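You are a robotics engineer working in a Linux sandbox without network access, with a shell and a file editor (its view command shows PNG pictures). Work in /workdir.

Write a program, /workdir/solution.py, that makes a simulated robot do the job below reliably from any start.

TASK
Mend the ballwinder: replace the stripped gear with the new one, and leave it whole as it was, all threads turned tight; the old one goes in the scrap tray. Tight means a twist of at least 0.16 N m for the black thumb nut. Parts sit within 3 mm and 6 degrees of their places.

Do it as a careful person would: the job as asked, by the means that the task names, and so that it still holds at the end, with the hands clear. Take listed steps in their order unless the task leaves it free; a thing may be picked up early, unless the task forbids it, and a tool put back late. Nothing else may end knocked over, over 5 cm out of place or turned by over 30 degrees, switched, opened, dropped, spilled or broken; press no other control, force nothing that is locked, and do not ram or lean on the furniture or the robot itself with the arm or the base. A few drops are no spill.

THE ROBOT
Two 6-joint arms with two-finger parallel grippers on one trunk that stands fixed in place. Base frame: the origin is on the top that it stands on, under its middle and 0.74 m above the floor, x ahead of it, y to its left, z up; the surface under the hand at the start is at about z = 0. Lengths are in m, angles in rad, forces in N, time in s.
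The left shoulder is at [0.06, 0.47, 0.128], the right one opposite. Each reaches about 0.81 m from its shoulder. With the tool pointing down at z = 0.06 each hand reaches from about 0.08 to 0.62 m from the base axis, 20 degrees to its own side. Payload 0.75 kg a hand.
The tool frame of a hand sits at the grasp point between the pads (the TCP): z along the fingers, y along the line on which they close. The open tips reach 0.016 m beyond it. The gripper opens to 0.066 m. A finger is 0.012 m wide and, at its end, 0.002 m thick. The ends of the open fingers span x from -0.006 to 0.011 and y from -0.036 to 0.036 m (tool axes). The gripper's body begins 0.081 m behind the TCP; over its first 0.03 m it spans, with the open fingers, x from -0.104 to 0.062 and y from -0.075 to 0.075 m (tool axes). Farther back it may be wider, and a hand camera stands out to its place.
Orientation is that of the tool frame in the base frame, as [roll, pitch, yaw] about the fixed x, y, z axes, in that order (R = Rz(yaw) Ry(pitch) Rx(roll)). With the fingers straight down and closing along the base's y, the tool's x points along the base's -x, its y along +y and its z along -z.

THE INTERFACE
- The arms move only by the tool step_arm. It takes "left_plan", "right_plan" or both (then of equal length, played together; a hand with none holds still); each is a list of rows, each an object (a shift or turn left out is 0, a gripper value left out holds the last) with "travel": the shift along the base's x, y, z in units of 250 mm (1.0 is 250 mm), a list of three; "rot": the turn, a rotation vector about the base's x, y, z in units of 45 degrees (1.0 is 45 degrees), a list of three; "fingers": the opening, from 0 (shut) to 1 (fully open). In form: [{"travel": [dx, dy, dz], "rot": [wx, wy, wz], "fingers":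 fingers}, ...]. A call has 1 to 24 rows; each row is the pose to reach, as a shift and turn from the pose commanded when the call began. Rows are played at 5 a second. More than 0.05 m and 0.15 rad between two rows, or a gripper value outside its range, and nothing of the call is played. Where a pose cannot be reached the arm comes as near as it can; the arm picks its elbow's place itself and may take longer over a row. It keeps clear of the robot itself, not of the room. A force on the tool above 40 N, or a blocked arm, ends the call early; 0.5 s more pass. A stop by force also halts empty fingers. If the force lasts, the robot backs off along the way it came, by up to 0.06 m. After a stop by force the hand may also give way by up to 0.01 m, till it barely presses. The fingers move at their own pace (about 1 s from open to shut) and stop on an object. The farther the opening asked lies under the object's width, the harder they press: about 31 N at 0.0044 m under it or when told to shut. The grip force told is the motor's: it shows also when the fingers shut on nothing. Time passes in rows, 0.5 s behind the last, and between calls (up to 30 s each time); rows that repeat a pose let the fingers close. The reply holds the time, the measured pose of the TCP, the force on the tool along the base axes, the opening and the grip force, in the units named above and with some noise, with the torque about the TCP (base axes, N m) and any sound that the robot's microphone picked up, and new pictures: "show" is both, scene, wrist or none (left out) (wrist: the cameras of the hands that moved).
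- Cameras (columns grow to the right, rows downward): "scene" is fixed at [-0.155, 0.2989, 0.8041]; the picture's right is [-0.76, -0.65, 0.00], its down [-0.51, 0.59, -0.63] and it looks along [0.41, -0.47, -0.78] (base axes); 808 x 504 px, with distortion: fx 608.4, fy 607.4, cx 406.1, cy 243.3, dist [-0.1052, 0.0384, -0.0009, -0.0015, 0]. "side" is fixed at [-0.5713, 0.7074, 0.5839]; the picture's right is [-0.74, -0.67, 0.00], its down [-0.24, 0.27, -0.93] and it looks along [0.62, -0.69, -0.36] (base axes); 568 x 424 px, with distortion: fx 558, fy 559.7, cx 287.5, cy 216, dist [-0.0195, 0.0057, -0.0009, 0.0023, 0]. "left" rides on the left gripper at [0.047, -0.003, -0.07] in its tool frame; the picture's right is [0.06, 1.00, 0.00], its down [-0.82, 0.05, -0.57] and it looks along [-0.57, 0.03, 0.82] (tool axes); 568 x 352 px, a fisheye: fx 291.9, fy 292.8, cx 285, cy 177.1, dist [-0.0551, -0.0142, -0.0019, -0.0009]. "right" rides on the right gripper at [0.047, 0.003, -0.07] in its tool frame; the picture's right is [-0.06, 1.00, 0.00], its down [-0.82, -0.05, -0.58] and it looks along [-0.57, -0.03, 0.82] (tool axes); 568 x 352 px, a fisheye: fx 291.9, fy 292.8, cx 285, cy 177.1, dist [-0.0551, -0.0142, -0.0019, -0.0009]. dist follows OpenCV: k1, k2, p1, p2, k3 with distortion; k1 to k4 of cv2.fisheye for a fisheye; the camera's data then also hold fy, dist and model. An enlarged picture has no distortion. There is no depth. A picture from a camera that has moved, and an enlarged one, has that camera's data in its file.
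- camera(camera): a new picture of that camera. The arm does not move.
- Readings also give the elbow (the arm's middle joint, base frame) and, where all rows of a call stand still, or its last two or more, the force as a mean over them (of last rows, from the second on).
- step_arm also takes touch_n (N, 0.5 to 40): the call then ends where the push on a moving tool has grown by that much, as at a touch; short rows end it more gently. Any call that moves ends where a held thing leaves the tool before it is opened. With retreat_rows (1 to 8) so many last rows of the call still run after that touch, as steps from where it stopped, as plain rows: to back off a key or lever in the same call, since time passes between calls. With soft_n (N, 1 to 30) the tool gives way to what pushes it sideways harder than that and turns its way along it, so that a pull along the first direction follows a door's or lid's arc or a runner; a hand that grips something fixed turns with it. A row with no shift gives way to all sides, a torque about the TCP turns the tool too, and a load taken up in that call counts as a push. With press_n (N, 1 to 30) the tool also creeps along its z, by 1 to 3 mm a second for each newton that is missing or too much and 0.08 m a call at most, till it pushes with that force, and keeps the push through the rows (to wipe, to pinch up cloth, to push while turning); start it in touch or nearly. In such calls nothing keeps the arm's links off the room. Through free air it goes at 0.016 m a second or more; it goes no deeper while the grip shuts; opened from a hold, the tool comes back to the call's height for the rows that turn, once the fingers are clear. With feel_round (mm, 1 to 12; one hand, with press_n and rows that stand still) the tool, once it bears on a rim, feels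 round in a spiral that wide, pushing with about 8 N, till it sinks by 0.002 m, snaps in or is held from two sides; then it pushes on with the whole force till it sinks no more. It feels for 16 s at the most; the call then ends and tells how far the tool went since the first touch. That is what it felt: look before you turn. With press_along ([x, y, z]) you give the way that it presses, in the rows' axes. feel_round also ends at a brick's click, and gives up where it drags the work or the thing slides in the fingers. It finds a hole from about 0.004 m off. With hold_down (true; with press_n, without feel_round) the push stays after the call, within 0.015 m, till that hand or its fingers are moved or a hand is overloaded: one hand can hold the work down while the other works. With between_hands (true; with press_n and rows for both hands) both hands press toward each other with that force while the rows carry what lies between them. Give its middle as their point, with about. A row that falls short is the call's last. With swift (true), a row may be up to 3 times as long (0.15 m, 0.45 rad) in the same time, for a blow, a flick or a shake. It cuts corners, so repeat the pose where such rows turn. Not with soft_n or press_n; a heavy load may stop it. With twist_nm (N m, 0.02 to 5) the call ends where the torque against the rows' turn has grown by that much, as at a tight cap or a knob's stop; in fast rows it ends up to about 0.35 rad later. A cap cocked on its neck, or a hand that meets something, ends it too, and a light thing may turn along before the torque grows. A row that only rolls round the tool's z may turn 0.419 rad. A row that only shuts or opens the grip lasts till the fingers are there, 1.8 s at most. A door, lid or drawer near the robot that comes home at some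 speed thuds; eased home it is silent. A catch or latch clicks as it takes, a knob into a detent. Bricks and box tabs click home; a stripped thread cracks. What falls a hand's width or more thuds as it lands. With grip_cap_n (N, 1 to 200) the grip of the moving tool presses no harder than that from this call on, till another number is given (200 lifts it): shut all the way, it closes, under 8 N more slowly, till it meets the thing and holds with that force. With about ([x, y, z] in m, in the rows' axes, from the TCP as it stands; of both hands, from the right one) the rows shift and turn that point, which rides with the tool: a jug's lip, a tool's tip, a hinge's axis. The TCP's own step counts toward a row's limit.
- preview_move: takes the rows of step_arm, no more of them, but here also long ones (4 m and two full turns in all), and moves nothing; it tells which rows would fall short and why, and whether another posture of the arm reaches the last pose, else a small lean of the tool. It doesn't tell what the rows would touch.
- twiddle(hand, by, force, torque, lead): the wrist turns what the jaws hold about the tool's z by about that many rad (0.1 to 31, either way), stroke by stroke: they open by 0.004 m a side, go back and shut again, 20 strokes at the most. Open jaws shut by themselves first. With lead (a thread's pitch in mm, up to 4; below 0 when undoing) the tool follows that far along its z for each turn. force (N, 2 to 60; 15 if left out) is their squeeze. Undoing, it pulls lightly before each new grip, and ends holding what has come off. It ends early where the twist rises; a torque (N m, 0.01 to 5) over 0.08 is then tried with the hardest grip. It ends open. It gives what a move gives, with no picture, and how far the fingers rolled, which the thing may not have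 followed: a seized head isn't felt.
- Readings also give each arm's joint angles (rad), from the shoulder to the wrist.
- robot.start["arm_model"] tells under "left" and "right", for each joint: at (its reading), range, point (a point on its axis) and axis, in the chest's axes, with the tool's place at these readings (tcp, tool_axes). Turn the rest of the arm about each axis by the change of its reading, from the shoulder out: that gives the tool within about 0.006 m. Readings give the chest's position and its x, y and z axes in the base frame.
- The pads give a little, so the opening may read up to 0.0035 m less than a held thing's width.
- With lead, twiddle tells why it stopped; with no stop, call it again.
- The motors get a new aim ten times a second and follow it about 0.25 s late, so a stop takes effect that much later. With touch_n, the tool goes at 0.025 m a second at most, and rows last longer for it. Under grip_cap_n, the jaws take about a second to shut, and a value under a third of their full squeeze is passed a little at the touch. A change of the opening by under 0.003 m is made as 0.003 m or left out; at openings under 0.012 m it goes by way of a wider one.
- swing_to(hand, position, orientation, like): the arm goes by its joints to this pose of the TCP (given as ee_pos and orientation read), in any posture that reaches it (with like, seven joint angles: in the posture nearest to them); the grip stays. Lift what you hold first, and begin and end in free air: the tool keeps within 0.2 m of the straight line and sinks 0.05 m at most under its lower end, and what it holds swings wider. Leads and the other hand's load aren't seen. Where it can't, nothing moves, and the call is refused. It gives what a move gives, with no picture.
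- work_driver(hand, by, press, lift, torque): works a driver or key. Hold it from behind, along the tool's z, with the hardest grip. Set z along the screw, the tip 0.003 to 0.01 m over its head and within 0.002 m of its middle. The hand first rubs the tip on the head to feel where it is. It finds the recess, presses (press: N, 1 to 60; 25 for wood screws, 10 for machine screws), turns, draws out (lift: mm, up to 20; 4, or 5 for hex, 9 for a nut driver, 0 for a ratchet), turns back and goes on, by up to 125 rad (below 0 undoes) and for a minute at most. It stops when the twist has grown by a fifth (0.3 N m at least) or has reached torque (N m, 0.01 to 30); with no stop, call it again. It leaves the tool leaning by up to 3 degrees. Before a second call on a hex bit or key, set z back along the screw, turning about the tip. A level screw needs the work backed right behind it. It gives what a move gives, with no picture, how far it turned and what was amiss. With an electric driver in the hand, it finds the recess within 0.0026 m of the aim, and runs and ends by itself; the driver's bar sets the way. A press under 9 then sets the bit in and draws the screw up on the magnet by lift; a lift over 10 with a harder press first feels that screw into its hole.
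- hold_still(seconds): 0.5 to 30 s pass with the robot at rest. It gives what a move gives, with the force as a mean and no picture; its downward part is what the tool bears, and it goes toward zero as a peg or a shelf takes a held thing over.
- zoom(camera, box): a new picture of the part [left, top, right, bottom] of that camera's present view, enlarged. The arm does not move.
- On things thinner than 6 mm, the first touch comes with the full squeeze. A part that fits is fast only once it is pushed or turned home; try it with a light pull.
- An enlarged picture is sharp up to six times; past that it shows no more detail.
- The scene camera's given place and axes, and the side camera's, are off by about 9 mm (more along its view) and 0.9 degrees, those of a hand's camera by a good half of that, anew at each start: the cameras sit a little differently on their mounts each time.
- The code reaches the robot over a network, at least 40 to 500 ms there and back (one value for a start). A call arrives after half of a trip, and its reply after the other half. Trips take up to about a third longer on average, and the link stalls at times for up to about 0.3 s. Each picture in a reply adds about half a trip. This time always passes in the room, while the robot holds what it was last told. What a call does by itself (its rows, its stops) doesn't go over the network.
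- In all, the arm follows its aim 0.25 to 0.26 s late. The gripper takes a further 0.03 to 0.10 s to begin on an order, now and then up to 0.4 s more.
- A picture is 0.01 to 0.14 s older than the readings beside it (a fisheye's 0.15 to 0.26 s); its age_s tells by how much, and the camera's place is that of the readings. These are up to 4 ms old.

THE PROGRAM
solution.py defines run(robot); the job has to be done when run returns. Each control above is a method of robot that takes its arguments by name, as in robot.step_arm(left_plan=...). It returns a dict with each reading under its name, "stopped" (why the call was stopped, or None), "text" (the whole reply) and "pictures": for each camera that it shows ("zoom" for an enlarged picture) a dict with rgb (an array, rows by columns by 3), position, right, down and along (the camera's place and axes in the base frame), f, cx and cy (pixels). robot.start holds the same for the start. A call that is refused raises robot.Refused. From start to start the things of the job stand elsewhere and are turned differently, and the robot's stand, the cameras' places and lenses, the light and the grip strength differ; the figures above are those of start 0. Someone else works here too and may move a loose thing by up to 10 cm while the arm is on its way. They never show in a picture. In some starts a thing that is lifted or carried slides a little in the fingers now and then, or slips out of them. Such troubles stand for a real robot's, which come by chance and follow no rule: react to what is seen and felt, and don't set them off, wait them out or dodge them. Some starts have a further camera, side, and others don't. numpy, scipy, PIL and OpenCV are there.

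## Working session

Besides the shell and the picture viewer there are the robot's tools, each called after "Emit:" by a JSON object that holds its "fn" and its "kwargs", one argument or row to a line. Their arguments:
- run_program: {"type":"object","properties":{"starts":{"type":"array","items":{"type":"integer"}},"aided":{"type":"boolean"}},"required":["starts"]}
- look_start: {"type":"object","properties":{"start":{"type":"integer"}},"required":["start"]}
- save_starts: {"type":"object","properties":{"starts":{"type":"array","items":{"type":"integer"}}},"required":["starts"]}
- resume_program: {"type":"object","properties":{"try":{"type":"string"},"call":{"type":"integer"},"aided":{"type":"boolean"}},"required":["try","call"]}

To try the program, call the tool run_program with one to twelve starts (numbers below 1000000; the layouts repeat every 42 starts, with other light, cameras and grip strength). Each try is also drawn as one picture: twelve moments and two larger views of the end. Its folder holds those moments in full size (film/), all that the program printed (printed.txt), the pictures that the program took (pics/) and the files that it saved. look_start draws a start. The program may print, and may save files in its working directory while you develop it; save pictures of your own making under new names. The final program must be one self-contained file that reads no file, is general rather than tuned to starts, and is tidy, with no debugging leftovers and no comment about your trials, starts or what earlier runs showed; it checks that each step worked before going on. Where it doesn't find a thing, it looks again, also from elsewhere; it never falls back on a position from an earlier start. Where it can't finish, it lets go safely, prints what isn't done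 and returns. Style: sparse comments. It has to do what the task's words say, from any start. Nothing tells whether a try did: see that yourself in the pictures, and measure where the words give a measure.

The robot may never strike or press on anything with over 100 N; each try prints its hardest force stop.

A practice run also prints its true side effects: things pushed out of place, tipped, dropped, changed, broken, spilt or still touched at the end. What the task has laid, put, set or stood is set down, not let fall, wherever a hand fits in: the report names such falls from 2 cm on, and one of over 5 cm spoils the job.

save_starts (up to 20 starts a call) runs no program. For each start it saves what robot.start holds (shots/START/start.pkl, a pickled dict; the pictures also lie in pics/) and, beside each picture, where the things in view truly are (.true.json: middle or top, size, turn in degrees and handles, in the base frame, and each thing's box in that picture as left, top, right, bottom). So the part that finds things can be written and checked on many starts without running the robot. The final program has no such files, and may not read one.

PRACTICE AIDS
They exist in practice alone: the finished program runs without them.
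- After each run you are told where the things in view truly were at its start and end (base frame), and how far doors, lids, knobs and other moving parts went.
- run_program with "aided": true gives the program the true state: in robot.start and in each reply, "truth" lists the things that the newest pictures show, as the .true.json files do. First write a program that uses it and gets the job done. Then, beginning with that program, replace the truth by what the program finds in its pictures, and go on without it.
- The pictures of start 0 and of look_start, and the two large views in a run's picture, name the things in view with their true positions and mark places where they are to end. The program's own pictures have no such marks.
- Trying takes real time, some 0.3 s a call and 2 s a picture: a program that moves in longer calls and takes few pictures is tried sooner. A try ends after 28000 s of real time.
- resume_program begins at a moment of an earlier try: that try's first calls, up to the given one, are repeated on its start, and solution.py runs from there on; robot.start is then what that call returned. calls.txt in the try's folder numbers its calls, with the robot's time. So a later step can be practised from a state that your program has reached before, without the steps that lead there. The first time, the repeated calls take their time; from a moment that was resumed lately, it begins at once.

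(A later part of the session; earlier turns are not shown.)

```bash
cd /workdir && cat src/a_geom.py src/d_hand.py
```

```text
from itertools import chain

import cv2
import numpy as np
from scipy.linalg import block_diag
from scipy.spatial import ConvexHull
from scipy.spatial.transform import Rotation

MM = 1e-3
DEG = np.pi / 180


# ---------------------------------------------------------------- poses

def pose(p=(0, 0, 0), w=(0, 0, 0)):
    T = np.eye(4)
    T[:3, :3] = cv2.Rodrigues(np.array(w, float))[0]
    T[:3, 3] = p
    return T


def inv(T):
    U = np.eye(4)
    U[:3, :3] = T[:3, :3].T
    U[:3, 3] = -T[:3, :3].T @ T[:3, 3]
    return U


def apply(T, P):
    return np.asarray(P) @ T[:3, :3].T + T[:3, 3]


def rotvec(R):
    return Rotation.from_matrix(R[:3, :3]).as_rotvec()


def gap(A, B):
    """Shift and turn, in outer axes, that lead from pose A to pose B."""
    return np.r_[B[:3, 3] - A[:3, 3], rotvec(B[:3, :3] @ A[:3, :3].T)]


def moved(T, d):
    U = pose(T[:3, 3] + d[:3], d[3:])
    U[:3, :3] = U[:3, :3] @ T[:3, :3]
    return U


def raised(T, dz):
    return pose((0, 0, dz)) @ T


def flat(x, y, z=0.0, yaw=0.0):
    return pose((x, y, z), (0, 0, yaw))


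def down(p, yaw, lean=0.0):
    """Tool pose with the fingers down, leaning toward yaw, where the camera looks too."""
    return flat(*p, yaw) @ pose(w=(0, np.pi - lean, 0))


def yaw_of(T):
    return np.arctan2(T[1, 0], T[0, 0])


def heading(T):
    return np.arctan2(-T[0, 1], T[1, 1])


def tilt_of(T):
    return np.arccos(np.clip(T[2, 2], -1, 1))


def spins(count):
    return [flat(0, 0, 0, 2 * np.pi * i / count) for i in range(count)]


def wrap(a, period=2 * np.pi):
    return (a + period / 2) % period - period / 2


def norm(v):
    return float(np.linalg.norm(v))


def sigmas(mm, degrees):
    return np.r_[np.broadcast_to(mm, 3) * MM, np.broadcast_to(degrees, 3) * DEG]
from c_shapes import *  # BUILD


# ---------------------------------------------------------------- one arm

JOINTS = [0, 1, 3, 4, 5, 6]
STIFFNESS = np.array([60, 280, 240, 100, 200, 50.0])
SAG = 0.05
OPEN = 66 * MM
TIP = 16 * MM
PAD = 2.5 * MM
LEAD = 1 * MM / (2 * np.pi)
TOUCH = 8
HAND = 18
FALLEN = 40 * DEG
SPRING = []; import sys  # DEV
CLOSE_UP = [150, 0, 420, 270]


class Trouble(Exception):
    pass


class Belief:
    """A Kalman filter over the arms' errors and the winder's place."""

    def __init__(self):
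        self.mean, self.cover = np.zeros(0), np.zeros((0, 0))

    def add(self, sigma):
        block = slice(len(self.mean), len(self.mean) + len(sigma))
        self.mean = np.pad(self.mean, (0, len(sigma)))
        self.cover = np.pad(self.cover, (0, len(sigma)))
        self.loosen(block, sigma)
        return block

    def loosen(self, block, sigma, keep=1.0):
        self.mean[block] *= keep
        self.cover[block] *= keep
        self.cover[:, block] *= keep
        self.cover[block, block] += np.diag(np.square(sigma))

    def learn(self, B, shift, cover):
        before = B @ self.cover @ B.T
        gain = self.cover @ B.T @ np.linalg.inv(before)
        share = (np.eye(len(B)) - cover @ np.linalg.inv(before))[:, :6] * sigmas(0.3, 0.15)
        self.mean += gain @ shift
        self.cover -= gain @ (before - cover - share @ share.T) @ gain.T


class Hand:
    """An arm whose true pose is its reading plus an error learnt from its camera."""

    def __init__(self, robot, name, belief):
        self.robot, self.name, self.belief = robot, name, belief
        model, chest = robot.start["arm_model"][name], np.array(robot.start["chest position"])
        self.zero, self.limits, self.axes = (np.array(model[k])[JOINTS] for k in ("at", "range", "axis"))
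        self.pivots = np.array(model["point"])[JOINTS] + chest
        self.tool = pose(model["tcp"] + chest, rotvec(np.transpose(model["tool_axes"])))
        self.shoulder = self.pivots[1]
        self.snapped = False
        self.take(robot.start)
        self.mount = self.stated_mount = inv(self.reading) @ View(robot.start["pictures"][name]).stated
        self.slack = np.zeros(6)
        self.steady = belief.add(np.r_[[2 * DEG] * 6, [0.06] * 2, sigmas(0.5, 0.3), sigmas(6, 1.5)])
        self.passing = belief.add(sigmas(1, 0.3))
        self.seen_at = self.reading
        self.held = None

    def forward(self, q):
        T, columns = np.eye(4), []
        for axis, pivot, turn in zip(self.axes, self.pivots, q - self.zero):
            columns.append((T[:3, :3] @ axis, apply(T, pivot)))
            T = T @ pose(pivot, axis * turn) @ pose(-pivot)
        T = T @ self.tool
        axes, pivots = np.transpose(columns, (1, 0, 2))
        return T, np.c_[np.cross(axes, T[:3, 3] - pivots), axes].T

    def joints_for(self, T, q):
        for _ in range(30):
            here, J = self.forward(q)
            miss = gap(here, T)
            if norm(miss) < 1e-6:
                break
            step = np.linalg.solve(J.T @ J + 1e-5 * np.eye(6), J.T @ miss)
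            q = q + step / max(1, abs(step).max() / 0.4)
        return q

    def joints_at(self, T, q):
        """The joint readings, near q, at which the hand truly is at T."""
        q = self.joints_for(T, q)
        return self.joints_for(moved(T, -self.error(q)), q)

    def reaches(self, poses):
        q = self.q
        for T in poses:
            q = self.joints_at(T, np.r_[q[:5], self.roll(T) * np.sign(self.shoulder[1])])
            within = (q > self.limits[:, 0] + 0.05) & (q < self.limits[:, 1] - 0.05)
            short = norm(gap(moved(self.forward(q)[0], self.error(q)), T)[:3])
            bent = q[4] * np.cos(q[3]) > 0.25  # a straight wrist may flip over
            if not (within[:5].all() and bent) or short > 5 * MM:
                return False
        return True

    def take(self, reply):
        self.reply = reply
        get = lambda key: np.array(reply[f"{self.name}_{key}"])
        self.reading = pose(get("ee_pos"), Rotation.from_euler("xyz", get("orientation")).as_rotvec())
        self.q = self.joints_for(self.reading, get("joint angles")[JOINTS])
        self.dead_band = np.array([2.2, 4.2 + 21 * self.reach(self.reading), 4.2, 1.5, 2.8, 2.5]) * 1e-3
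        self.opening, self.force, self.torque = float(get("opening")), get("force"), get("wrist_torque")
        self.snapped |= "snap" in str(reply.get("heard"))

    def error_basis(self, q):
        T, J = self.forward(q)
        sag = [J[:, 1] * (norm(T[:2, 3] - self.shoulder[:2]) - 0.4), J[:, 2] * (abs(J[2, 2]) - 0.28)]
        B = np.zeros((6, len(self.belief.mean)))
        B[:, self.steady] = np.c_[J, np.transpose(sag), np.kron(np.eye(2), T[:3, :3]), np.eye(6)]
        B[:, self.passing] = np.eye(6)
        return B

    def error(self, q):
        return self.error_basis(q) @ self.belief.mean

    @property
    def pose(self):
        return moved(self.reading, self.error(self.q))

    @property
    def command(self):
        return self.forward(self.q + self.slack)[0]

    @property
    def spring(self):
        """How far the hand would spring if nothing held it."""
        J = self.forward(self.q)[1]
        return -J @ (J.T @ np.r_[self.force, self.torque] / STIFFNESS)

    @property
    def blocked(self):
        return self.force[2] > TOUCH or norm(self.spring[:2]) > 16 * MM

    def forget(self):
        """The passing part of the error fades with the way gone since the last picture."""
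        way = gap(self.seen_at, self.reading)
        keep = 0.95 * np.exp(-norm(way[:3]) / 0.15 - norm(way[3:]) / 1.5)
        self.belief.loosen(self.passing, sigmas(1.5, 0.4) * np.sqrt(1 - keep ** 2), keep)
        self.seen_at = self.reading

    def sight(self):
        self.take(self.robot.hold_still(seconds=0.5))
        self.forget()
        views = [View(self.robot.camera(camera=self.name)["pictures"][self.name]),
                 View(self.robot.zoom(camera=self.name, box=CLOSE_UP)["pictures"]["zoom"])]
        return Sight(views, self.pose @ self.mount, [(fingers(self.opening), inv(self.mount), 1.5 * MM)])

    def bearing(self, p):
        return np.arctan2(p[1] - self.shoulder[1], p[0] - self.shoulder[0])

    def roll(self, T):
        return wrap(heading(T) - self.bearing(T[:3, 3]))

    def strain(self, T):
        return 0.003 * abs(self.roll(T)) + (abs(self.roll(T)) > 2.9)

    def reach(self, T):
        return norm(T[:2, 3] - self.shoulder[:2])

    def balls(self, opening):
        """Balls (x, y, z, r) in the tool frame that cover the hand (the first HAND of them) and its load."""
        finger = [(4, 2, 9, 7), (2, 6, -6, 11), (0, 12, -26, 18), (-2, 18, -52, 26)]
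        balls = [(x, side * (y + opening / MM / 2), z, r) for x, y, z, r in finger for side in (1, -1)]
        balls += [(0, y, -94, 27) for y in (-55, -28, 0, 28, 55)]
        balls += [(-7, 0, -135, 36), (0, 0, -195, 36), (-55, 0, -125, 20), (-90, 0, -118, 28), (51, 0, -79, 17)]
        load = apply(self.held.local, self.held.dots) if self.held else np.zeros((0, 3))
        return np.r_[np.array(balls) * MM, np.pad(load, ((0, 0), (0, 1)))]

    def play(self, steps, opening=None, **options):
        """Run rows given as shifts and turns; tells whether they ran to their end."""
        sag = pose(w=SAG * np.cross(self.reading[:3, 3] - self.shoulder, (0, 0, 1)))
        rows = [{"travel": (d[:3] / 0.25).tolist(), "rot": apply(sag, d[3:] / (45 * DEG)).tolist()} for d in steps]
        for row, width in zip(rows, np.broadcast_to(opening, len(rows))) if opening is not None else ():
            row["fingers"] = float(np.clip(width / OPEN, 0, 1))
        about = np.array(options.get("about", (0, 0, 0)))
        aim = pose(about - apply(pose(w=steps[-1][3:]), about)) @ moved(self.command, steps[-1])
        self.take(self.robot.step_arm(**{self.name + "_plan": rows}, **options))
        aim = self.q if self.reply["stopped"] else self.joints_for(aim, self.q)
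        self.slack = np.clip(aim - self.q, -self.dead_band, self.dead_band)
        SPRING.append((self.robot.n, sys._getframe(1).f_code.co_name, self.spring, self.name, self.q, self.slack, np.array(steps[-1]), self.pose, self.force, self.torque, self.forward(self.q)[1], self.reply['stopped'], options))  # DEV
        if self.held and self.opening < self.held.width / 2:
            part, self.held = self.held, None
            part.place(part.pose, None)
            part.lost = True
            raise Trouble(f"the {part.name} slipped out of the fingers")
        return not self.reply["stopped"]

    def way_to(self, T):
        """The change of command that brings the hand to T, taking up the joints' dead band."""
        q = self.joints_for(moved(self.reading, gap(self.pose, T)), self.q)
        q = self.joints_for(moved(T, -self.error(q)), q)
        urge = np.clip((q - self.q) / 0.004, -1, 1)
        slack = self.slack + abs(urge) * (np.sign(urge) * self.dead_band - self.slack)
        return gap(self.command, self.forward(q + slack)[0])

    def go(self, T, speed=0.12, opening=None, **options):
        way = self.way_to(T)
        n = int(max(norm(way[:3]) / speed * 5, norm(way[3:]) / 0.13)) + 1
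        if n > 23:
            return (self.go(moved(self.pose, gap(self.pose, T) / 2), speed, opening, **options)
                    and self.go(T, speed, opening, **options))
        shares = np.arange(1, n + 1) / n if n < 3 else np.r_[(np.arange(n) + 0.6) / n, 1]
        return self.play(np.outer(shares, way), opening, **options)

    def settle(self, T, across=0.6 * MM, height=1.2 * MM, turn=0.6 * DEG, tries=12, **options):
        for _ in range(tries):
            miss = gap(self.pose, T)
            if norm(miss[:2]) < across and abs(miss[2]) < height and norm(miss[3:]) < turn:
                break
            aim = T if norm(miss[:3]) > 3 * MM else moved(self.pose, 0.7 * miss)
            if not self.go(aim, 0.05, **options) or self.blocked:
                break

    def swing(self, T):
        self.take(self.robot.swing_to(hand=self.name, position=T[:3, 3].tolist(),
                                      orientation=Rotation.from_matrix(T[:3, :3]).as_euler("xyz").tolist(),
                                      like=self.robot.start[f"{self.name}_joint angles"]))

    def relax(self):
        self.play([gap(self.command, self.reading)])

    def open(self, opening):
        self.held = None
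        self.play(np.zeros((2, 6)), opening, grip_cap_n=200)

    def shut(self, force=200):
        self.play(np.zeros((2, 6)), 0, grip_cap_n=force)

    def push(self, newtons):
        """Make the resting tool push down harder by this much, without drifting sideways."""
        J = self.forward(self.q)[1]
        return self.play([J @ (J[2] * -newtons / STIFFNESS)])

    def press(self, newtons, till_snap=False):
        for _ in range(14 if till_snap else 8):
            if abs(newtons - self.force[2]) < 3 or (till_snap and self.snapped):
                break
            self.push(np.clip((newtons - self.force[2]) / 2, -12, 5))

    def ease(self):
        if norm(self.spring[:2]) > 9 * MM:
            self.play([self.spring * (-0.7, -0.7, 0, 0, 0, 0)])
        if not -8 < self.force[2] < 4:
            self.press(1)

    def spin(self, turns, centre, **options):
        """Roll through these angles about a centre between the pads, following a thread."""
        about = self.pose[:3, 0] * apply(inv(self.pose), centre)[0]
        steps = np.outer(turns, np.r_[0, 0, LEAD, -self.command[:3, 2]])
        return self.play(steps, about=about.tolist(), swift=True, **options)
```

```bash
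cd /workdir && cat src/e_bench.py
```

```text
from d_hand import *  # BUILD
from devlog import *  # BUILD


# ---------------------------------------------------------------- the bench: what lies where, and ways between

BODY = np.array([(0.06, y, *post) for y in (-0.47, 0.47) for post in ((0.02, 0.105), (0.28, 0.06))]
                + [(0, 0, 0.1, 0.047)] + [(-0.28 * (z - 0.09), 0, z, 0.042) for z in np.arange(0.12, 0.6, 0.03)])


def clearance(T, balls, posts):
    """The least distance between balls that ride on T and upright posts (x, y, top, r)."""
    d = apply(T, balls[:, :3])[:, None] - posts[:, :3]
    aside, above = np.hypot(d[..., 0], d[..., 1]) - posts[:, 3], d[..., 2]
    distance = np.where((aside > 0) & (above > 0), np.hypot(aside, above), np.maximum(aside, above))
    return (distance - balls[:, 3:]).min()


class Bench:
    def __init__(self, robot):
        self.robot, self.belief = robot, Belief()
        self.winder = Winder(self.belief)
        self.hands = [Hand(robot, name, self.belief) for name in ("left", "right")]
        self.parts = make_parts()
        (self.base, self.train, self.tray, self.cone, self.crank, *self.nuts,
         self.bridge, self.old, self.new) = self.parts
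        self.cameras = {name: View(picture).stated for name, picture in robot.start["pictures"].items()
                        if name in ("scene", "side")}
        for part in (self.base, self.train, self.cone, self.crank, *self.nuts, self.bridge, self.old):
            part.parent, part.local, part.fast = self.winder, part.home, True
        self.body = Part("robot", "black", robot_shape())
        self.body.place(np.eye(4), None)
        self.base.lost, self.work, self.outward = True, None, 0
        self.mishaps = Trouble, robot.Refused, ValueError, cv2.error
        self.setbacks, self.chance = 0, np.random.default_rng(0)
        self.bare, self.leaflet = np.zeros(GRID.shape[:2], bool), np.zeros((0, 4))

    def others(self, *parts):
        return [p for p in self.parts if p.local is not None and not p.lost and p not in parts]

    def fixed_sights(self):
        for name, camera in self.cameras.items():
            yield Sight([View(self.robot.camera(camera=name)["pictures"][name])], camera)

    def align(self, sight, frame, cover):
        """Fit a shift of the frame that carries the camera and one of the winder; the bridge has a little play."""
        marks = [p for p in (self.base, self.bridge, *self.nuts) if p.parent is self.winder and p is not self.work]
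        winder, mount, screens = self.winder.pose, inv(frame) @ sight.camera, sight.hiding(self.others(*marks))
        cover = block_diag(cover, np.diag([0.4 * MM, 0.4 * MM, 0.2 * DEG]) ** 2)

        def layout(x):
            T = inv(moved(frame, x[:6]) @ mount) @ moved(winder, np.r_[x[6:8], 0, 0, 0, x[8]])
            return [(p.shape, T @ (flat(*x[9:11], 0, x[11]) @ p.home if p is self.bridge else p.home)) for p in marks]

        x, cover, score = fit(sight.views, layout, seek(sight.view, layout, cover, screens), cover, screens)
        return x[:9], cover[:9, :9], score

    def look(self, hand):
        """A hand's pictures; where they show the winder, hand and winder are placed anew by them."""
        sight, belief = hand.sight(), self.belief
        sight.shows_winder = False
        if self.work is not self.cone and self.setbacks < 2:
            self.miss(sight, [self.cone])
        in_view = sample(sight.open_pixels(), sight.pixels(apply(self.winder.pose, self.base.dots))).mean()
        if self.base.lost or in_view < 0.12:
            trace(self, "look", hand, sight, "no winder")  # DEV
            return sight
        belief.loosen(self.winder.block, [0.5 * MM, 0.5 * MM, 0.2 * DEG])
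        B = np.r_[hand.error_basis(hand.q), np.eye(len(belief.mean))[self.winder.block]]
        tries = []
        for slid in (0, 12):
            doubt = np.array([MM, MM, 0.3 * DEG]) * slid
            x, cover, score = self.align(sight, hand.pose, B @ belief.cover @ B.T + np.diag(np.pad(doubt, (6, 0)) ** 2))
            tries.append((score - 0.004 * slid, x, cover, doubt))
            if score > 0.62:
                break
        score, x, cover, doubt = max(tries, key=lambda m: m[0])
        if score > 0.4:
            belief.loosen(self.winder.block, doubt)
            belief.learn(B, x, cover)
            sight.camera, sight.shows_winder = hand.pose @ hand.mount, True
        trace(self, "look", hand, sight, fg(x[:6]), f(x[6:] / [MM, MM, DEG]), *["%.2f" % t[0] for t in tries])  # DEV
        return sight

    def locate(self, sight, part, sigma, least=0.42):
        others = self.others(part, self.tray)
        frame = part.parent.pose if part.parent in self.hands else flat(*part.pose[:3, 3], yaw_of(part.pose))
        score, T = sight.match(part, part.pose, sigma, others, frame)
        share = sight.share(part.tone, part, T, others)
        score += 0.1 * (share > 0.85 and not part.parent)
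        found = score > least and share > (0.2 if score > 0.62 else 0.3) and not part.sunk(T)
        trace(self, "locate", part, T, "%.2f %.2f" % (score, share), found)  # DEV
        if found:
            part.place(T, part.parent)
        return found

    def refined(self, sight, part, T):
        """Edge scores and poses of a loose part that seems to be at T; on the winder it is higher and may lean."""
        middle = apply(T, part.middle)
        frame, ray = flat(*middle, yaw_of(T)), (sight.camera[:3, 3] - middle) / (sight.camera[2, 3] - middle[2])
        perched = self.footprint([self.base], 0.03)[cell_of(middle)]
        leans = (10, 10) if perched or part is self.crank else (0.3 if part is self.bridge else 2, 2)
        cover = np.diag(sigmas([3, 3, 1], [*leans, 8]) ** 2)
        for way in (0.015 * ray, 0.06 * np.ptp(part.corners[:, 0]) * T[:3, 0]) @ frame[:3, :3] if perched else ():
            cover[:3, :3] += np.outer(way, way)
        for lift in np.arange(4 if perched else 1) * 0.013:
            up = pose(lift * ray)
            score, fine = sight.match(part, up @ T, cover, self.others(part, self.tray), up @ frame)
            score *= not part.sunk(fine)
            yield score, fine if score > 0.35 else T

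    def guesses(self, sight, part, tilts, near=None, within=0.25):
        """The poses that a loose part may have by this picture, best first: (edge score, contrast, pose)."""
        found, known = [], [self.body, *self.others(part, self.base, self.tray)]
        table = grown(np.uint8(self.bare), 20) | (near is None)
        for tilt in tilts:
            for contrast, T in sight.spot(part, part.rests(tilt), known, near, within)[:10]:
                if contrast > 0.6 and table[cell_of(apply(T, part.middle))]:
                    score, T = max(self.refined(sight, part, T), key=lambda m: m[0])
                    found.append((score, contrast, T))
        return sorted(found, key=lambda m: -m[0] - m[1] / 2)

    def pick_out(self, sight, part):
        """Search a picture for a part that stands on the table."""
        for score, contrast, T in self.guesses(sight, part, part.tilts[:1]):
            trace(self, "spot", part, T, "%.2f %.2f" % (contrast, score))  # DEV
            if contrast > 0.85 and (part is self.tray or contrast > 1.15 or contrast + score > 1.55):
                part.place(T, None)
                return True
        return False

    def hover(self, p, height, hand=None):
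        """Bring a hand to look at a point, with the fingers at least this high over it; None if it can't."""
        hand = hand or min(self.hands, key=lambda h: h.reach(pose(p)))
        self.make_room(hand)
        for rise in height + np.array([0, 0.03, 0.06, 0.1]):
            poses = [down(p + (0, 0, rise), hand.bearing(p) + roll) @ pose((rise / 2, 0, 0))
                     for roll in np.arange(-2.5, 2.6, 0.5)]
            index, room = self.roomiest(hand, poses, OPEN)
            if room > 0.01 and -0.1 < poses[index][0, 3] < 0.4:
                self.travel(hand, poses[index], OPEN)
                return hand

    def lookouts(self, near):
        """Pictures from the fixed cameras, then from hands that go and look, the nearest places first."""
        for hand in self.hands:
            if hand.pose[2, 3] < 0.23:
                self.rest(hand)
        yield from self.fixed_sights()
        y = self.winder.pose[1, 3]
        places = [np.array([x, np.clip(y + dy, -0.22, 0.22), 0])
                  for dy in (0, 0.14, -0.14, 0.3, -0.3) for x in (0.08, 0.24)]
        for p in sorted(places, key=lambda p: norm(p - near)):
            if hand := self.hover(p, 0.17):
                yield self.look(hand)

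    def inspect(self, part, p):
        """Go and see whether and how the part lies near p, or has dropped on its pins."""
        last, self.work = part.pose, part
        part.lost, part.parked = True, False
        for height, within, least in ((0.125, 0.16, 0.75), (0.06, 0.05, 0.9)):
            hand = self.hover(p, height)
            if not hand:
                break
            sight = self.look(hand)
            for other in self.others(part):
                if not other.parent and norm((other.centre - p)[:2]) < 0.07:
                    self.locate(sight, other, sigmas([15, 15, 1], [1, 1, 8]), 0.6)
            found = self.guesses(sight, part, part.tilts, p, within)
            for score, contrast, T in found[:3]:  # DEV
                trace(self, "spot", part, T, "tilt %.0f %.2f %.2f" % (tilt_of(T) / DEG, contrast, score))  # DEV
            score, contrast, T = found[0] if found else (0, 0, last)
            part.parent, part.local = self.winder, raised(part.home, 3 * MM)
            sigma = sigmas([0.5, 0.5, 5], [1, 1, 1 if part is self.bridge else 8])
            if part in (self.cone, self.crank):  # they hang askew till they are pressed home
                sigma = sigmas([1.5, 1.5, 5], [5, 5, 15])
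            part.lost = False
            if not self.locate(sight, part, sigma, max(score - 0.05, 0.5)):
                part.lost = score + contrast / 2 < least
                part.place(last if part.lost else T, None)
            if part.lost:
                break
            p = part.centre
        part.fast &= part.lost or part.parent is self.winder
        self.work = None
        return not part.lost

    def find(self, part):
        near = part.centre * (1, 1, 0)
        if part is self.tray:
            part.lost = not any(self.pick_out(sight, part) for sight in self.lookouts(near))
        elif not self.inspect(part, near):
            for sight in self.lookouts(near):
                found = self.guesses(sight, part, part.tilts, near, 0.4)
                if found and self.inspect(part, apply(found[0][2], part.middle)):
                    break
        if part.lost:
            raise Trouble(f"the {part.name} is nowhere to be seen")

    def miss(self, sight, parts):
        """Mark as lost those of the loose parts in whose place bare wood shows."""
        for part in parts:
            if part in self.others() and not part.parent:
                part.lost = sight.share("wood", part, part.pose) - sight.share(part.tone, part, part.pose) > 0.68
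                d = sight.share("wood", part, part.pose) - sight.share(part.tone, part, part.pose)  # DEV
                trace(self, "wood", part.name, "%.2f" % d, "GONE" * int(part.lost)) if d > 0.1 else 0  # DEV

    def find_winder(self):
        riders = [p for p in (self.cone, self.crank, *self.nuts, self.train) if p.parent is self.winder][:4]
        for sight in self.lookouts(self.winder.pose[:3, 3]):
            found = [(contrast + np.mean([sight.share(p.tone, p, W @ p.home) for p in riders]), W)
                     for contrast, T in sight.spot(self.base, spins(36)[:18], [])[:8]
                     for W in (T @ turn for turn in spins(2)) if W[0, 1] * self.outward >= 0]
            score, W = max(found, key=lambda m: m[0], default=(0, None))
            trace(self, "winder", *["%.2f" % m[0] for m in sorted(found, key=lambda m: -m[0])[::4]])  # DEV
            if score > 0.95:
                break
        else:
            raise Trouble("the ballwinder is nowhere to be seen")
        self.base.lost = False
        self.belief.loosen(self.winder.block, [10 * MM, 10 * MM, 2 * DEG], 0)
        self.belief.mean[self.winder.block] = *W[:2, 3], yaw_of(W)
        cover = np.diag(np.r_[sigmas(0.1, 0.01), 6 * MM, 6 * MM, 4 * DEG] ** 2)
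        self.belief.mean[self.winder.block] += self.align(sight, sight.camera, cover)[0][6:]

    def survey(self):
        for hand in self.hands:
            hand.go(self.resting(hand, aside=False), opening=OPEN)
        for hand in self.hands:
            for views in (hand.sight().views, [View(self.robot.start["pictures"][hand.name])]):
                mount = find_mount(views, hand.opening, hand.stated_mount)
                if mount is not None:
                    hand.mount = mount
                    break
            else:
                raise Trouble(f"the {hand.name} camera doesn't show its fingers")
        self.find_winder()
        fixed, sights = list(self.fixed_sights()), [self.look(hand) for hand in self.hands]
        for hand in self.hands:
            end = min((nut.pose for nut in self.nuts), key=hand.reach)
            self.hover(end[:3, 3], 0.14, hand)
            sights.append(self.look_at_winder(hand))
            self.rest(hand)
        for name, sight in zip(self.cameras, fixed):
            x, _, score = self.align(sight, sight.camera, np.diag(np.r_[sigmas(9, 0.9), [1e-4] * 3] ** 2))
            trace(self, "camera", name, fg(x[:6]), "%.2f" % score)  # DEV
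            if score > 0.4:
                sight.camera = self.cameras[name] = moved(sight.camera, x[:6])
        self.map_table(sights + fixed[:1])
        for part in (self.tray, self.new):
            if not any(self.pick_out(sight, part) for sight in chain(sights, fixed, self.lookouts(self.cone.centre))):
                raise Trouble(f"the {part.name} is nowhere to be seen")

    def look_at_winder(self, hand):
        """Look, from higher up if need be, till the winder is recognised."""
        start = hand.pose
        for rise in (0, 0.03, 0.07, 0.12):
            if rise:
                hand.go(raised(start, rise))
                self.belief.loosen(self.winder.block, [rise / 8, rise / 8, rise])
            sight = self.look(hand)
            if sight.shows_winder:
                return sight
        self.base.lost = True
        raise Trouble("the ballwinder can't be made out")

    def footprint(self, parts, margin):
        mask = np.zeros(GRID.shape[:2], np.uint8)
        for part in parts:
            cells = np.transpose(cell_of(apply(part.pose, part.corners))[::-1])
            cv2.fillConvexPoly(mask, cv2.convexHull(np.int32(cells)), 1)
        return grown(mask, round(margin / CELL)) > 0

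    def map_table(self, sights):
        """Where bare wood shows, and posts for the leaflet, which leans away from the winder."""
        wood = np.max([sight.plan("wood") for sight in sights], 0) > 0.5
        self.bare = cv2.medianBlur(np.uint8(wood), 5) > 0
        elsewhere = ~self.bare & ~self.footprint([self.base], 0.02) & (np.linalg.norm(GRID, axis=-1) > 0.08)
        print_ = np.max([sight.plan("green") for sight in sights], 0) > 0.7
        sheet = GRID[::4, ::4][(elsewhere & (grown(np.uint8(print_ & elsewhere), 15) > 0))[::4, ::4]]
        if len(sheet):
            away = sheet - self.winder.pose[:3, 3]
            foot = min(away, key=norm)
            sheet[:, 2] = np.clip(2 * (away @ foot / norm(foot) - norm(foot)), 0, 0.25) + 0.02
            self.leaflet = np.pad(sheet, ((0, 0), (0, 1)), constant_values=0.008)

    def free_place(self, hand, part, rests, *grips):
        """Where on bare table the held part can lie in one of these ways, with room for this grip and the others."""
        free = self.bare & ~self.footprint(self.others(part), CELL) & (np.linalg.norm(GRID, axis=-1) > 0.075)
        room = cv2.distanceTransform(np.uint8(free), cv2.DIST_L2, 5) * CELL
        margin = {self.cone: 0.05, self.bridge: 0.025}.get(part, 0.035)
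        home = apply(self.winder.pose, part.home[:3, 3] * (1, 1, 0))
        cells = GRID[::2, ::2].reshape(-1, 3)
        reach = np.linalg.norm(cells[:, :2] - hand.shoulder[:2], axis=1)
        cells = cells[(cells[:, 0] > -0.01) & (cells[:, 0] < home[0] + 0.12) & (reach > 0.19) & (reach < 0.5)]
        merit = np.minimum([room[cell_of(cells[:, None] + apply(T, part.dots))].min(1) for T in rests], margin)
        merit -= 0.04 * np.linalg.norm(cells - home, axis=1)
        balls, posts = hand.balls(part.width + 0.02)[:HAND], self.posts(hand)
        best, most = None, -np.inf
        for _ in range(600):
            i, j = np.unravel_index(merit.argmax(), merit.shape)
            if merit[i, j] <= max(most, 0):
                break
            T = pose(cells[j]) @ rests[i]
            tools = [T @ grip for grip in (inv(part.local), *grips)]
            total = merit[i, j] - max(3 * max(0.015 - clearance(U, balls, posts), 0) + hand.strain(U) for U in tools)
            if total > most and all(hand.reaches([U]) for U in tools):
                best, most = T, total
            merit[i, np.linalg.norm(cells - cells[j], axis=1) < 0.03] = 0
        if most < -0.02:
            raise Trouble(f"there is no room to put the {part.name} down")
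        trace(self, "place", part.name, f(best[:2, 3] / MM), "%.0f %.0f" % (yaw_of(best) / DEG, most / MM))  # DEV
        return best

    def posts(self, hand, *but):
        dots = [np.pad(apply(p.pose, p.dots), ((0, 0), (0, 1))) for p in self.others(hand.held, *but)]
        other, = (h for h in self.hands if h is not hand)
        balls = other.balls(other.opening)
        tops = apply(other.pose, balls[:, :3]) + balls[:, 3:] * (0, 0, 1)
        return np.vstack([BODY, self.leaflet, np.c_[tops, balls[:, 3]], *dots])

    def roomiest(self, hand, poses, opening, *but):
        """The index of the pose within reach that has most room, less the wrist's strain, and that figure.

        After setbacks chance has a say, so that the same poor choice isn't made again.
        """
        balls, posts = hand.balls(opening)[:HAND], self.posts(hand, *but)
        rooms = np.array([min(clearance(T, balls, posts), 0.025) - hand.strain(T) for T in poses])
        order = np.argsort(self.chance.normal(-rooms, max(self.setbacks - 1, 0) * 2 * MM))
        return next(((i, rooms[i]) for i in order if hand.reaches([poses[i]])), (0, -1))

    def route(self, hand, goal, opening):
        """Poses of a low way from above the hand to above the goal that keeps clear of things."""
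        start = hand.pose
        turn = hand.roll(goal) - hand.roll(start) + wrap(hand.bearing(goal[:3, 3]) - hand.bearing(start[:3, 3]))
        way = gap(start, moved(goal, np.r_[0, 0, 0, 0, 0, -turn]))
        balls, posts = hand.balls(opening), np.r_[self.posts(hand), [(0, 0, 0.012, 1)]]
        if not hand.held and self.cone.local is not None and not self.cone.parent:
            posts = np.r_[posts, [(*self.cone.centre[:2], 0.09, 0.13)]]  # someone may move it meanwhile
        first, last = (max(clearance(T, balls, posts), 4 * MM) for T in (start, goal))
        length = norm(way[:2]) + 0.05 * abs(turn)
        ways = []
        for level in min(way[2], 0) + np.array([0, 0.02, 0.04, 0.06, 0.09, 0.12, 0.16, 0.2]):
            for bow in ((0, 0), (0.04, 0), (-0.04, 0), (0.09, 0), (0, hand.shoulder[1] / 5)):
                for begin, end in ((0, 1), (0, 0.4), (0.6, 1)):
                    heights = max(level, 0), max(level, way[2])
                    cost = heights[0] + heights[1] / 2 + norm(bow) / 2 + 0.01 * (begin - end)
                    ways.append((cost, heights, bow, begin, end))
        best, least = None, np.inf
        for cost, heights, bow, begin, end in sorted(ways):
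            count = int(max((norm(way[:2]) + 2 * norm(bow)) / 0.015, abs(turn) / (end - begin) / 0.2)) + 3
            poses, lack = [], 0
            for s in np.linspace(0, 1, count):
                across = s * way[:2] + np.sin(np.pi * s) * np.array(bow)
                T = moved(start, np.r_[across, np.interp(s, (0, 1), heights), s * way[3:]])
                poses.append(moved(T, np.r_[0, 0, 0, 0, 0, turn * ramp(s, begin, end)]))
                wanted = min(0.018, first + s * length / 3, last + (1 - s) * length / 3)
                lack = max(lack, wanted - clearance(poses[-1], balls, posts))
                if cost + 20 * lack >= least:
                    break
            else:
                cost += 20 * lack + 0.5 * sum(not hand.reaches(some) for some in (poses[:1], poses[:0:-3]))
                if cost < least:
                    best, least = poses, cost
                    worst = lack  # DEV
        trace(self, "route", hand.name, f(goal[:3, 3] / MM), "roll %.1f lack %.0f z" % (hand.roll(goal), worst / MM), f([best[0][2, 3] / MM, best[-1][2, 3] / MM]))  # DEV
        return best

    def travel(self, hand, goal, opening=None):
        corners = [hand.pose, *self.route(hand, goal, opening or hand.opening), goal]
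        legs = [gap(a, b) for a, b in zip(corners, corners[1:])]
        rows = np.cumsum([0] + [max(norm(d[:2]) / 0.03, abs(d[2]) / 0.02, norm(d[3:]) / 0.135, 1e-6) for d in legs])
        marks = np.interp(np.linspace(0, rows[-1], int(rows[-1]) + 2), rows, np.arange(len(rows)))[:-1]
        poses = [moved(corners[int(m)], legs[int(m)] * (m % 1)) for m in marks]
        for i in range(0, len(poses) - 1, 20):
            leg = poses[i + 1:i + 21]
            if not hand.play([gap(poses[i], T) for T in leg], opening) or norm(gap(hand.pose, leg[-1])[:3]) > 0.04:
                raise Trouble(f"the {hand.name} arm was stopped on its way")
        hand.go(goal, opening=opening)

    def resting(self, hand, aside=True):
        side = np.sign(hand.shoulder[1])
        p = (0.21, 0.38 * side, 0.26) if aside else (0.14, 0.29 * side, 0.25)
        return down(p, hand.bearing(p) - 0.19 * side, -0.3)

    def rest(self, hand):
        try:
            if norm(gap(hand.pose, self.resting(hand))[:3]) > 0.03:
                self.travel(hand, self.resting(hand))
        except Trouble:
            if hand.pose[2, 3] < 0.19:
                raise
            hand.swing(self.resting(hand))

    def make_room(self, hand=None):
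        for other in self.hands:
            if other is not hand:
                self.rest(other)
```

```bash
cd /workdir && ls runs | tail -30 && cat runs/056_start244/printed.txt && cat dev/pics.py dev/calls.py
```

```text
053_start189
053_start203
054_start165
054_start166
054_start167
054_start168
054_start190
054_start191
054_start192
054_start193
054_start42
054_start69
055_start192
055_start194
055_start195
055_start196
055_start198
055_start199
056_start210
056_start211
056_start213
056_start215
056_start217
056_start218
056_start219
056_start221
056_start231
056_start232
056_start244
056_start245
Setback: the bridge slipped out of the fingers.
Setback: there was no room round the bridge.
Setback: the bridge won't go on.
Setback: the bridge won't go on.
The ballwinder is mended and the stripped gear is in the scrap tray.
import sys,glob,cv2,numpy as np,re
run,kind,a,b=sys.argv[1:5];k=int(sys.argv[5]) if len(sys.argv)>5 else 1
fs=sorted((int(re.search(r'/(\d+)_',f[f.index('pics'):])[1]),f) for c in kind.split(',') for f in glob.glob(f'/workdir/runs/{run}/pics/*_{c}.png'))
fs=[(n,f) for n,f in fs if int(a)<=n<=int(b)][::k][:16];ims=[]
for n,f in fs:
    im=cv2.imread(f);im=cv2.resize(im,(380,int(380*im.shape[0]/im.shape[1])),interpolation=cv2.INTER_AREA);cv2.putText(im,str(n),(5,18),0,.6,(0,255,255),2);ims.append(im)
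ims+=[0*ims[0]]*(-len(ims)%4)
cv2.imwrite('/workdir/dev/a.png',np.vstack([np.hstack(ims[k:k+4]) for k in range(0,len(ims),4)]))
import sys; sys.path.insert(0,'/workdir/src')
from f_job import *
S=pickle.load(open(f'/workdir/runs/{sys.argv[1]}/spring.pkl','rb'));a,b=map(int,sys.argv[2:4])
for p,s in zip(S,S[1:]):
    n,k,sp,h,q,sl,st,T,F,M,J,stop,o=s
    if a<=n<=b: print(n,k[:4],'cmd',f(st[1:3]*1e3),'mv',f(gap(p[7],T)[1:3]*1e3),'z %.1f'%(T[2,3]*1e3-16),'dq',f((q-p[4])[[1,2,4]]*1e3),'sl',f(sl[[1,2,4]]*1e3),'tq',f((-J.T@np.r_[F,M]/STIFFNESS)[[1,2,4]]*1e3))
```

```bash
cd /workdir && ls runs/056_start244 && wc -l runs/056_start244/calls.txt && grep -n "" runs/056_start244/calls.txt | sed -n '1,5p' | cut -c1-300 && ls runs/056_start244/pics | grep zoom.png | wc -l && ls runs/056_start244/pics | grep zoom.png | sed -n '1p;$p'; python3 dev/pics.py 056_start244 zoom 0 9999 16
```

```text
calls.txt
film
film.png
pics
printed.txt
solution.py
1783 runs/056_start244/calls.txt
1:1 3.7 s step_arm
2:2 6.9 s step_arm
3:3 8.2 s hold_still
4:4 8.4 s camera
5:5 8.8 s zoom
238
006_zoom.png
999_zoom.png
```

View /workdir/dev/a.png

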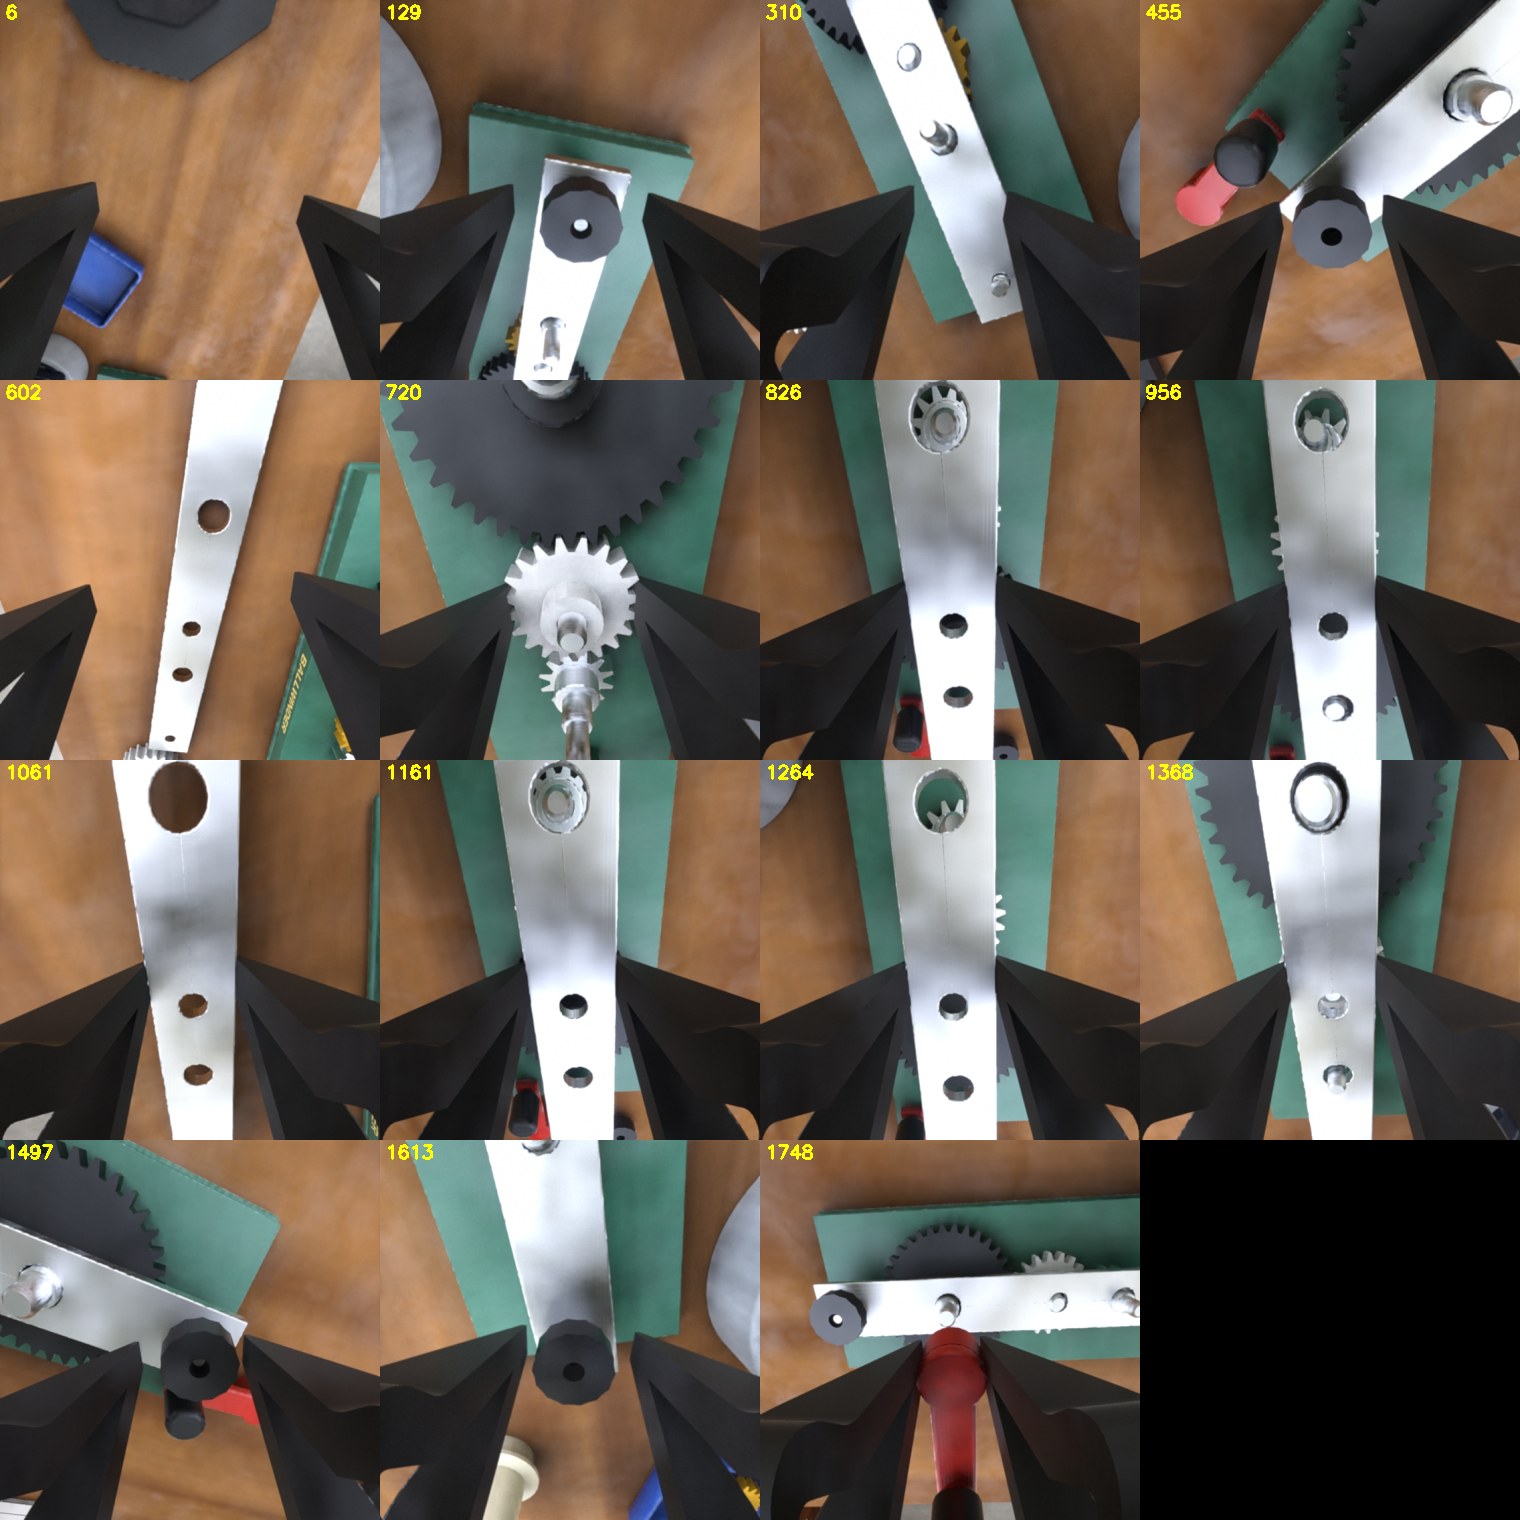

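```bash
cd /workdir && cat src/c_shapes.py && cat dev/replay.py
```

```text
from b_view import *  # BUILD


def disc(z0, z1, r, x=0, y=0):
    return [(x + r * np.cos(a), y + r * np.sin(a), z) for z in (z0, z1) for a in np.arange(20) * np.pi / 10]


def fingers(opening):
    shape = Shape(1.0)
    for side in (1, -1):
        flip = np.array([1, side, 1])
        root = np.array([0, opening / MM / 2, 0])
        shape.line(*(root + [(14.95, 14.83, -14.05), (9.05, 1.56, 15.95), (9.05, -0.02, 15.95),
                             (-0.72, -0.15, 15.6), (-22.89, 6.07, -44.4)]) * flip)
        shape.solid((root + [(9.05, 0, 15.95), (9.05, 1.5, 15.95), (-0.7, -0.1, 15.6), (-0.7, 1.5, 15.6),
                             (22.7, 32.3, -54), (22.7, 7.3, -54), (-26.3, 7.2, -54), (-26.3, 32, -54)]) * flip)
        shape.solid((root + [(x, y, z) for x in (12, 28) for y in (6, 26) for z in (-38, -62)]) * flip)
        shape.solid((root + [(x, y, z) for x in (-26, 0, 24) for y in (7, 20, 36, 70) for z in (-54, -70)]) * flip)
    return shape


def robot_shape():
    """The trunk's pole and the feet of the arms."""
    shape = Shape().solid(disc(0, 60, 47)).solid(disc(60, 100, 37))
    for z in range(0, 500, 50):
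        shape.solid(disc(z + 90, z + 91, 22, -0.28 * z) + disc(z + 140, z + 141, 22, -0.28 * (z + 50)))
    for y in (-470, 470):
        shape.solid(disc(0, 20, 110, 60, y) + disc(20, 130, 60, 60, y)).solid(disc(0, 45, 65, -90, y))
    return shape


def find_mount(views, opening, stated):
    """The hand camera's true pose in the tool frame, from the outline of the fingers."""
    shape, view = fingers(opening), views[0]
    P, D = shape.points[::3], shape.tangents[::3]
    inward = 5 * edge_pixels(view, inv(stated), P, D)[1] * np.sign(P[:, 1:2])
    shifts = np.mgrid[-18:19:2, -16:17:2, -24:25:3].reshape(3, -1).T * MM
    uv = view.project(apply(inv(stated), P - shifts[:, None]))
    contrast = np.clip(view.sample("dark", uv + inward) - view.sample("dark", uv - inward), -0.7, 0.7)
    x, _, score = fit(views, lambda x: [(shape, inv(moved(stated, x)))],
                      np.r_[shifts[contrast.mean(1).argmax()], 0, 0, 0],
                      [6 * MM] * 3 + [0.35 * DEG] * 3, reaches=(10, 6, 4, 2, 2))
    return moved(stated, x) if score > 0.6 else None


# ---------------------------------------------------------------- parts

class Part:
    """A thing whose origin is on its axis at its foot, and which rides on a parent: a hand, the winder or none.

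    In mm: home is its seat on the winder (along, up), tips the height of the fingertips on it, entry the height
    over the seat at which it meets its pins, lead how far beyond them it then seems from the hand's camera,
    and handle where it is held when it has fallen over.
    tilts are the ways it can lie on the table, in degrees about x and y, the upright one first.
    """

    def __init__(self, name, tone, shape, width=0, home=(0, 0), tips=0, entry=0, lead=-0.7, handle=(0, 0, 0),
                 tilts=((0, 0),), headings=None):
        self.name, self.tone, self.shape, self.tilts, self.headings = name, tone, shape, tilts, headings
        self.width, self.tips, self.entry, self.lead = np.array([width, tips, entry, lead]) * MM
        self.home, self.handle = flat(home[0] * MM, 0, home[1] * MM), np.array(handle) * MM
        self.corners = np.vstack([corners for corners, _ in shape.solids])
        self.middle = (self.corners.min(0) + self.corners.max(0)) / 2
        self.dots = np.r_[self.corners[::3], shape.points[::8]]
        self.parent, self.local = None, None
        self.lost = self.fast = False
        self.parked = True

    @property
    def pose(self):
        return self.parent.pose @ self.local if self.parent else self.local

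    @property
    def centre(self):
        return apply(self.pose, self.middle)

    @property
    def top(self):
        return apply(self.pose, self.corners)[:, 2].max()

    def place(self, T, parent):
        self.parent, self.local = parent, inv(parent.pose) @ T if parent else T

    def sunk(self, T):
        return apply(T, self.corners)[:, 2].min() < -9 * MM

    def lying(self, T):
        """The pose turned like T in which the part rests on the table at the origin."""
        return pose(-np.r_[apply(T, self.middle)[:2], apply(T, self.corners)[:, 2].min()]) @ T

    def rests(self, tilt):
        T = self.lying(pose(w=np.r_[tilt, 0] * DEG))
        count = 48 if np.ptp(self.corners[:, 0]) > 0.2 else 24
        return [turn @ T for turn in spins(count if self.headings or tilt[0] % 180 else 1)]


class Winder:
    def __init__(self, belief):
        self.belief, self.block = belief, belief.add([10 * MM, 10 * MM, 2 * DEG])

    @property
    def pose(self):
        x, y, yaw = self.belief.mean[self.block]
        return flat(x, y, 0, yaw)


def base_shape():
    shape = Shape(2).box(-118, 118, -46, 46, 0, 3.2).box(-116.3, 116.3, -44.5, 44.5, 3.2, 16.6)
    for x in (-100, 100):
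        shape.drum(17, 39, 7.8, x=x).drum(39, 57, 2.8, x=x, rims=(1,))
    return shape.solid(disc(17, 47, 4, 9)).ring(47, 3, 9)


def train_shape():
    shape = Shape()
    for x, top, r in ((-47, 28, 38), (-47, 63, 4.5), (41, 28, 14), (41, 63, 3.5)):
        shape.solid(disc(17, top, r, x))
    return shape


def gear_shape():
    shape = Shape(1).drum(10, 20, 9, rims=(1,)).ring(0, 4.3).ring(20, 4.3).solid(disc(0, 10, 21))
    for turn in range(0, 360, 18):
        for z in (0, 10):
            shape.line(*[(r * np.cos((turn + a) * DEG), r * np.sin((turn + a) * DEG), z)
                         for a, r in ((-6.7, 17.5), (-1.9, 22), (1.9, 22), (6.7, 17.5))])
    return shape


def bridge_shape():
    shape = Shape().box(-114, 114, -14, 14, 0, 6)
    for x, r in ((-100, 3.55), (-47, 6.5), (9, 4.65), (41, 5.6), (100, 3.55)):
        shape.ring(6, r, x)
    return shape


def crank_shape():
    shape = Shape(1).drum(0, 20.6, 9.9).ring(15.6, 9.9)
    shape.drum(20.6, 26, 5.6, 8.3, y=-43.1, rims=()).drum(26, 47, 8.4, 8.1, y=-43.1, rims=(1,))
    for x in (-7, 7):
        shape.line((x, -7, 20.6), (x, -50, 20.6)).line((x, -7, 15.6), (x, -50, 15.6))
    return shape.solid([(x, y, z) for x in (-7, 7) for y in (0, -25, -50) for z in (15.6, 20.9)])


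def make_parts():
    cone = Shape().drum(0, 17.2, 19.1, rims=(0,)).drum(17.2, 20.1, 24.2).drum(20.1, 89.6, 16.2, 12.5, rims=(1,))
    nut = dict(shape=Shape(1).drum(0, 3.6, 7, rims=(0,)).drum(3.6, 14.6, 12.2).ring(0, 3.25).ring(14.6, 3.25),
               width=23, tips=4.5, entry=12, handle=(0, 0, 9), tilts=[(0, 0), (90, 0), (180, 0)])
    gear = dict(shape=gear_shape(), width=38, home=(9, 18), tips=3, entry=29, handle=(0, 0, 5),
                tilts=[(0, 0), (90, 0), (138, 0), (180, 0)])
    return [Part("base", "green", base_shape(), 92, headings=[0]),
            Part("gear train", "black", train_shape()),
            Part("tray", "blue", Shape(3).box(-60, 60, -45, 45, 0, 25), 90, headings=[0]),
            Part("cone", "pale", cone, 26, (41, 49), 66, 14, 0.7, (0, 0, 52), [(0, 0), (100, 0)]),
            Part("crank", "red", crank_shape(), 19, (-47, 49), 4, 14, 0, (0, -43, 36),
                 [(22, 0), (0, 90), (0, -90), (-145, 0)], [-90]),
            Part("nut by the crank", "black", home=(-100, 45), **nut),
            Part("nut by the cone", "black", home=(100, 45), **nut),
            Part("bridge", "pale", bridge_shape(), 27, (0, 39), 0.5, 24, headings=[0, 180]),
            Part("stripped gear", "yellow", **gear),
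            Part("new gear", "pale", **gear)]
import sys,json,glob,warnings; sys.path.insert(0,'/workdir/dev');warnings.simplefilter('ignore')
from ov import *
from drive import STATE
def pic(path):
    d=json.load(open(path[:-3]+'json'));d['rgb']=cv2.imread(path)[...,::-1];return View(d)
def state(run,k,W):
    job=pickle.load(open(glob.glob(f'/workdir/runs/{run}/state_{k}_*.pkl')[0],'rb'));job.belief.mean[job.winder.block]=W[0],W[1],W[2]*DEG
    for p,q in zip(job.parts,make_parts()): p.__dict__.update({a:b for a,b in q.__dict__.items() if a not in STATE})
    return job
def sight(job,run,n,opening=.066):
    z=f'/workdir/runs/{run}/pics/{n:03d}_zoom.png';w,=glob.glob(f'/workdir/runs/{run}/pics/{n-1:03d}_*.png')
    h=job.hands['right' in w];V=[pic(w),pic(z)];m=find_mount(V,opening,h.stated_mount);m=h.mount if m is None else m
    s=Sight(V,V[0].stated,[(fingers(opening),inv(m),.0015)])
    for sg in (sigmas(10,3),sigmas(3,1)):
        x,_,sc=job.align(s,s.camera,np.diag(np.r_[sg,[1e-4]*3]**2));s.camera=moved(s.camera,x[:6])
    s.score=sc;return s
```

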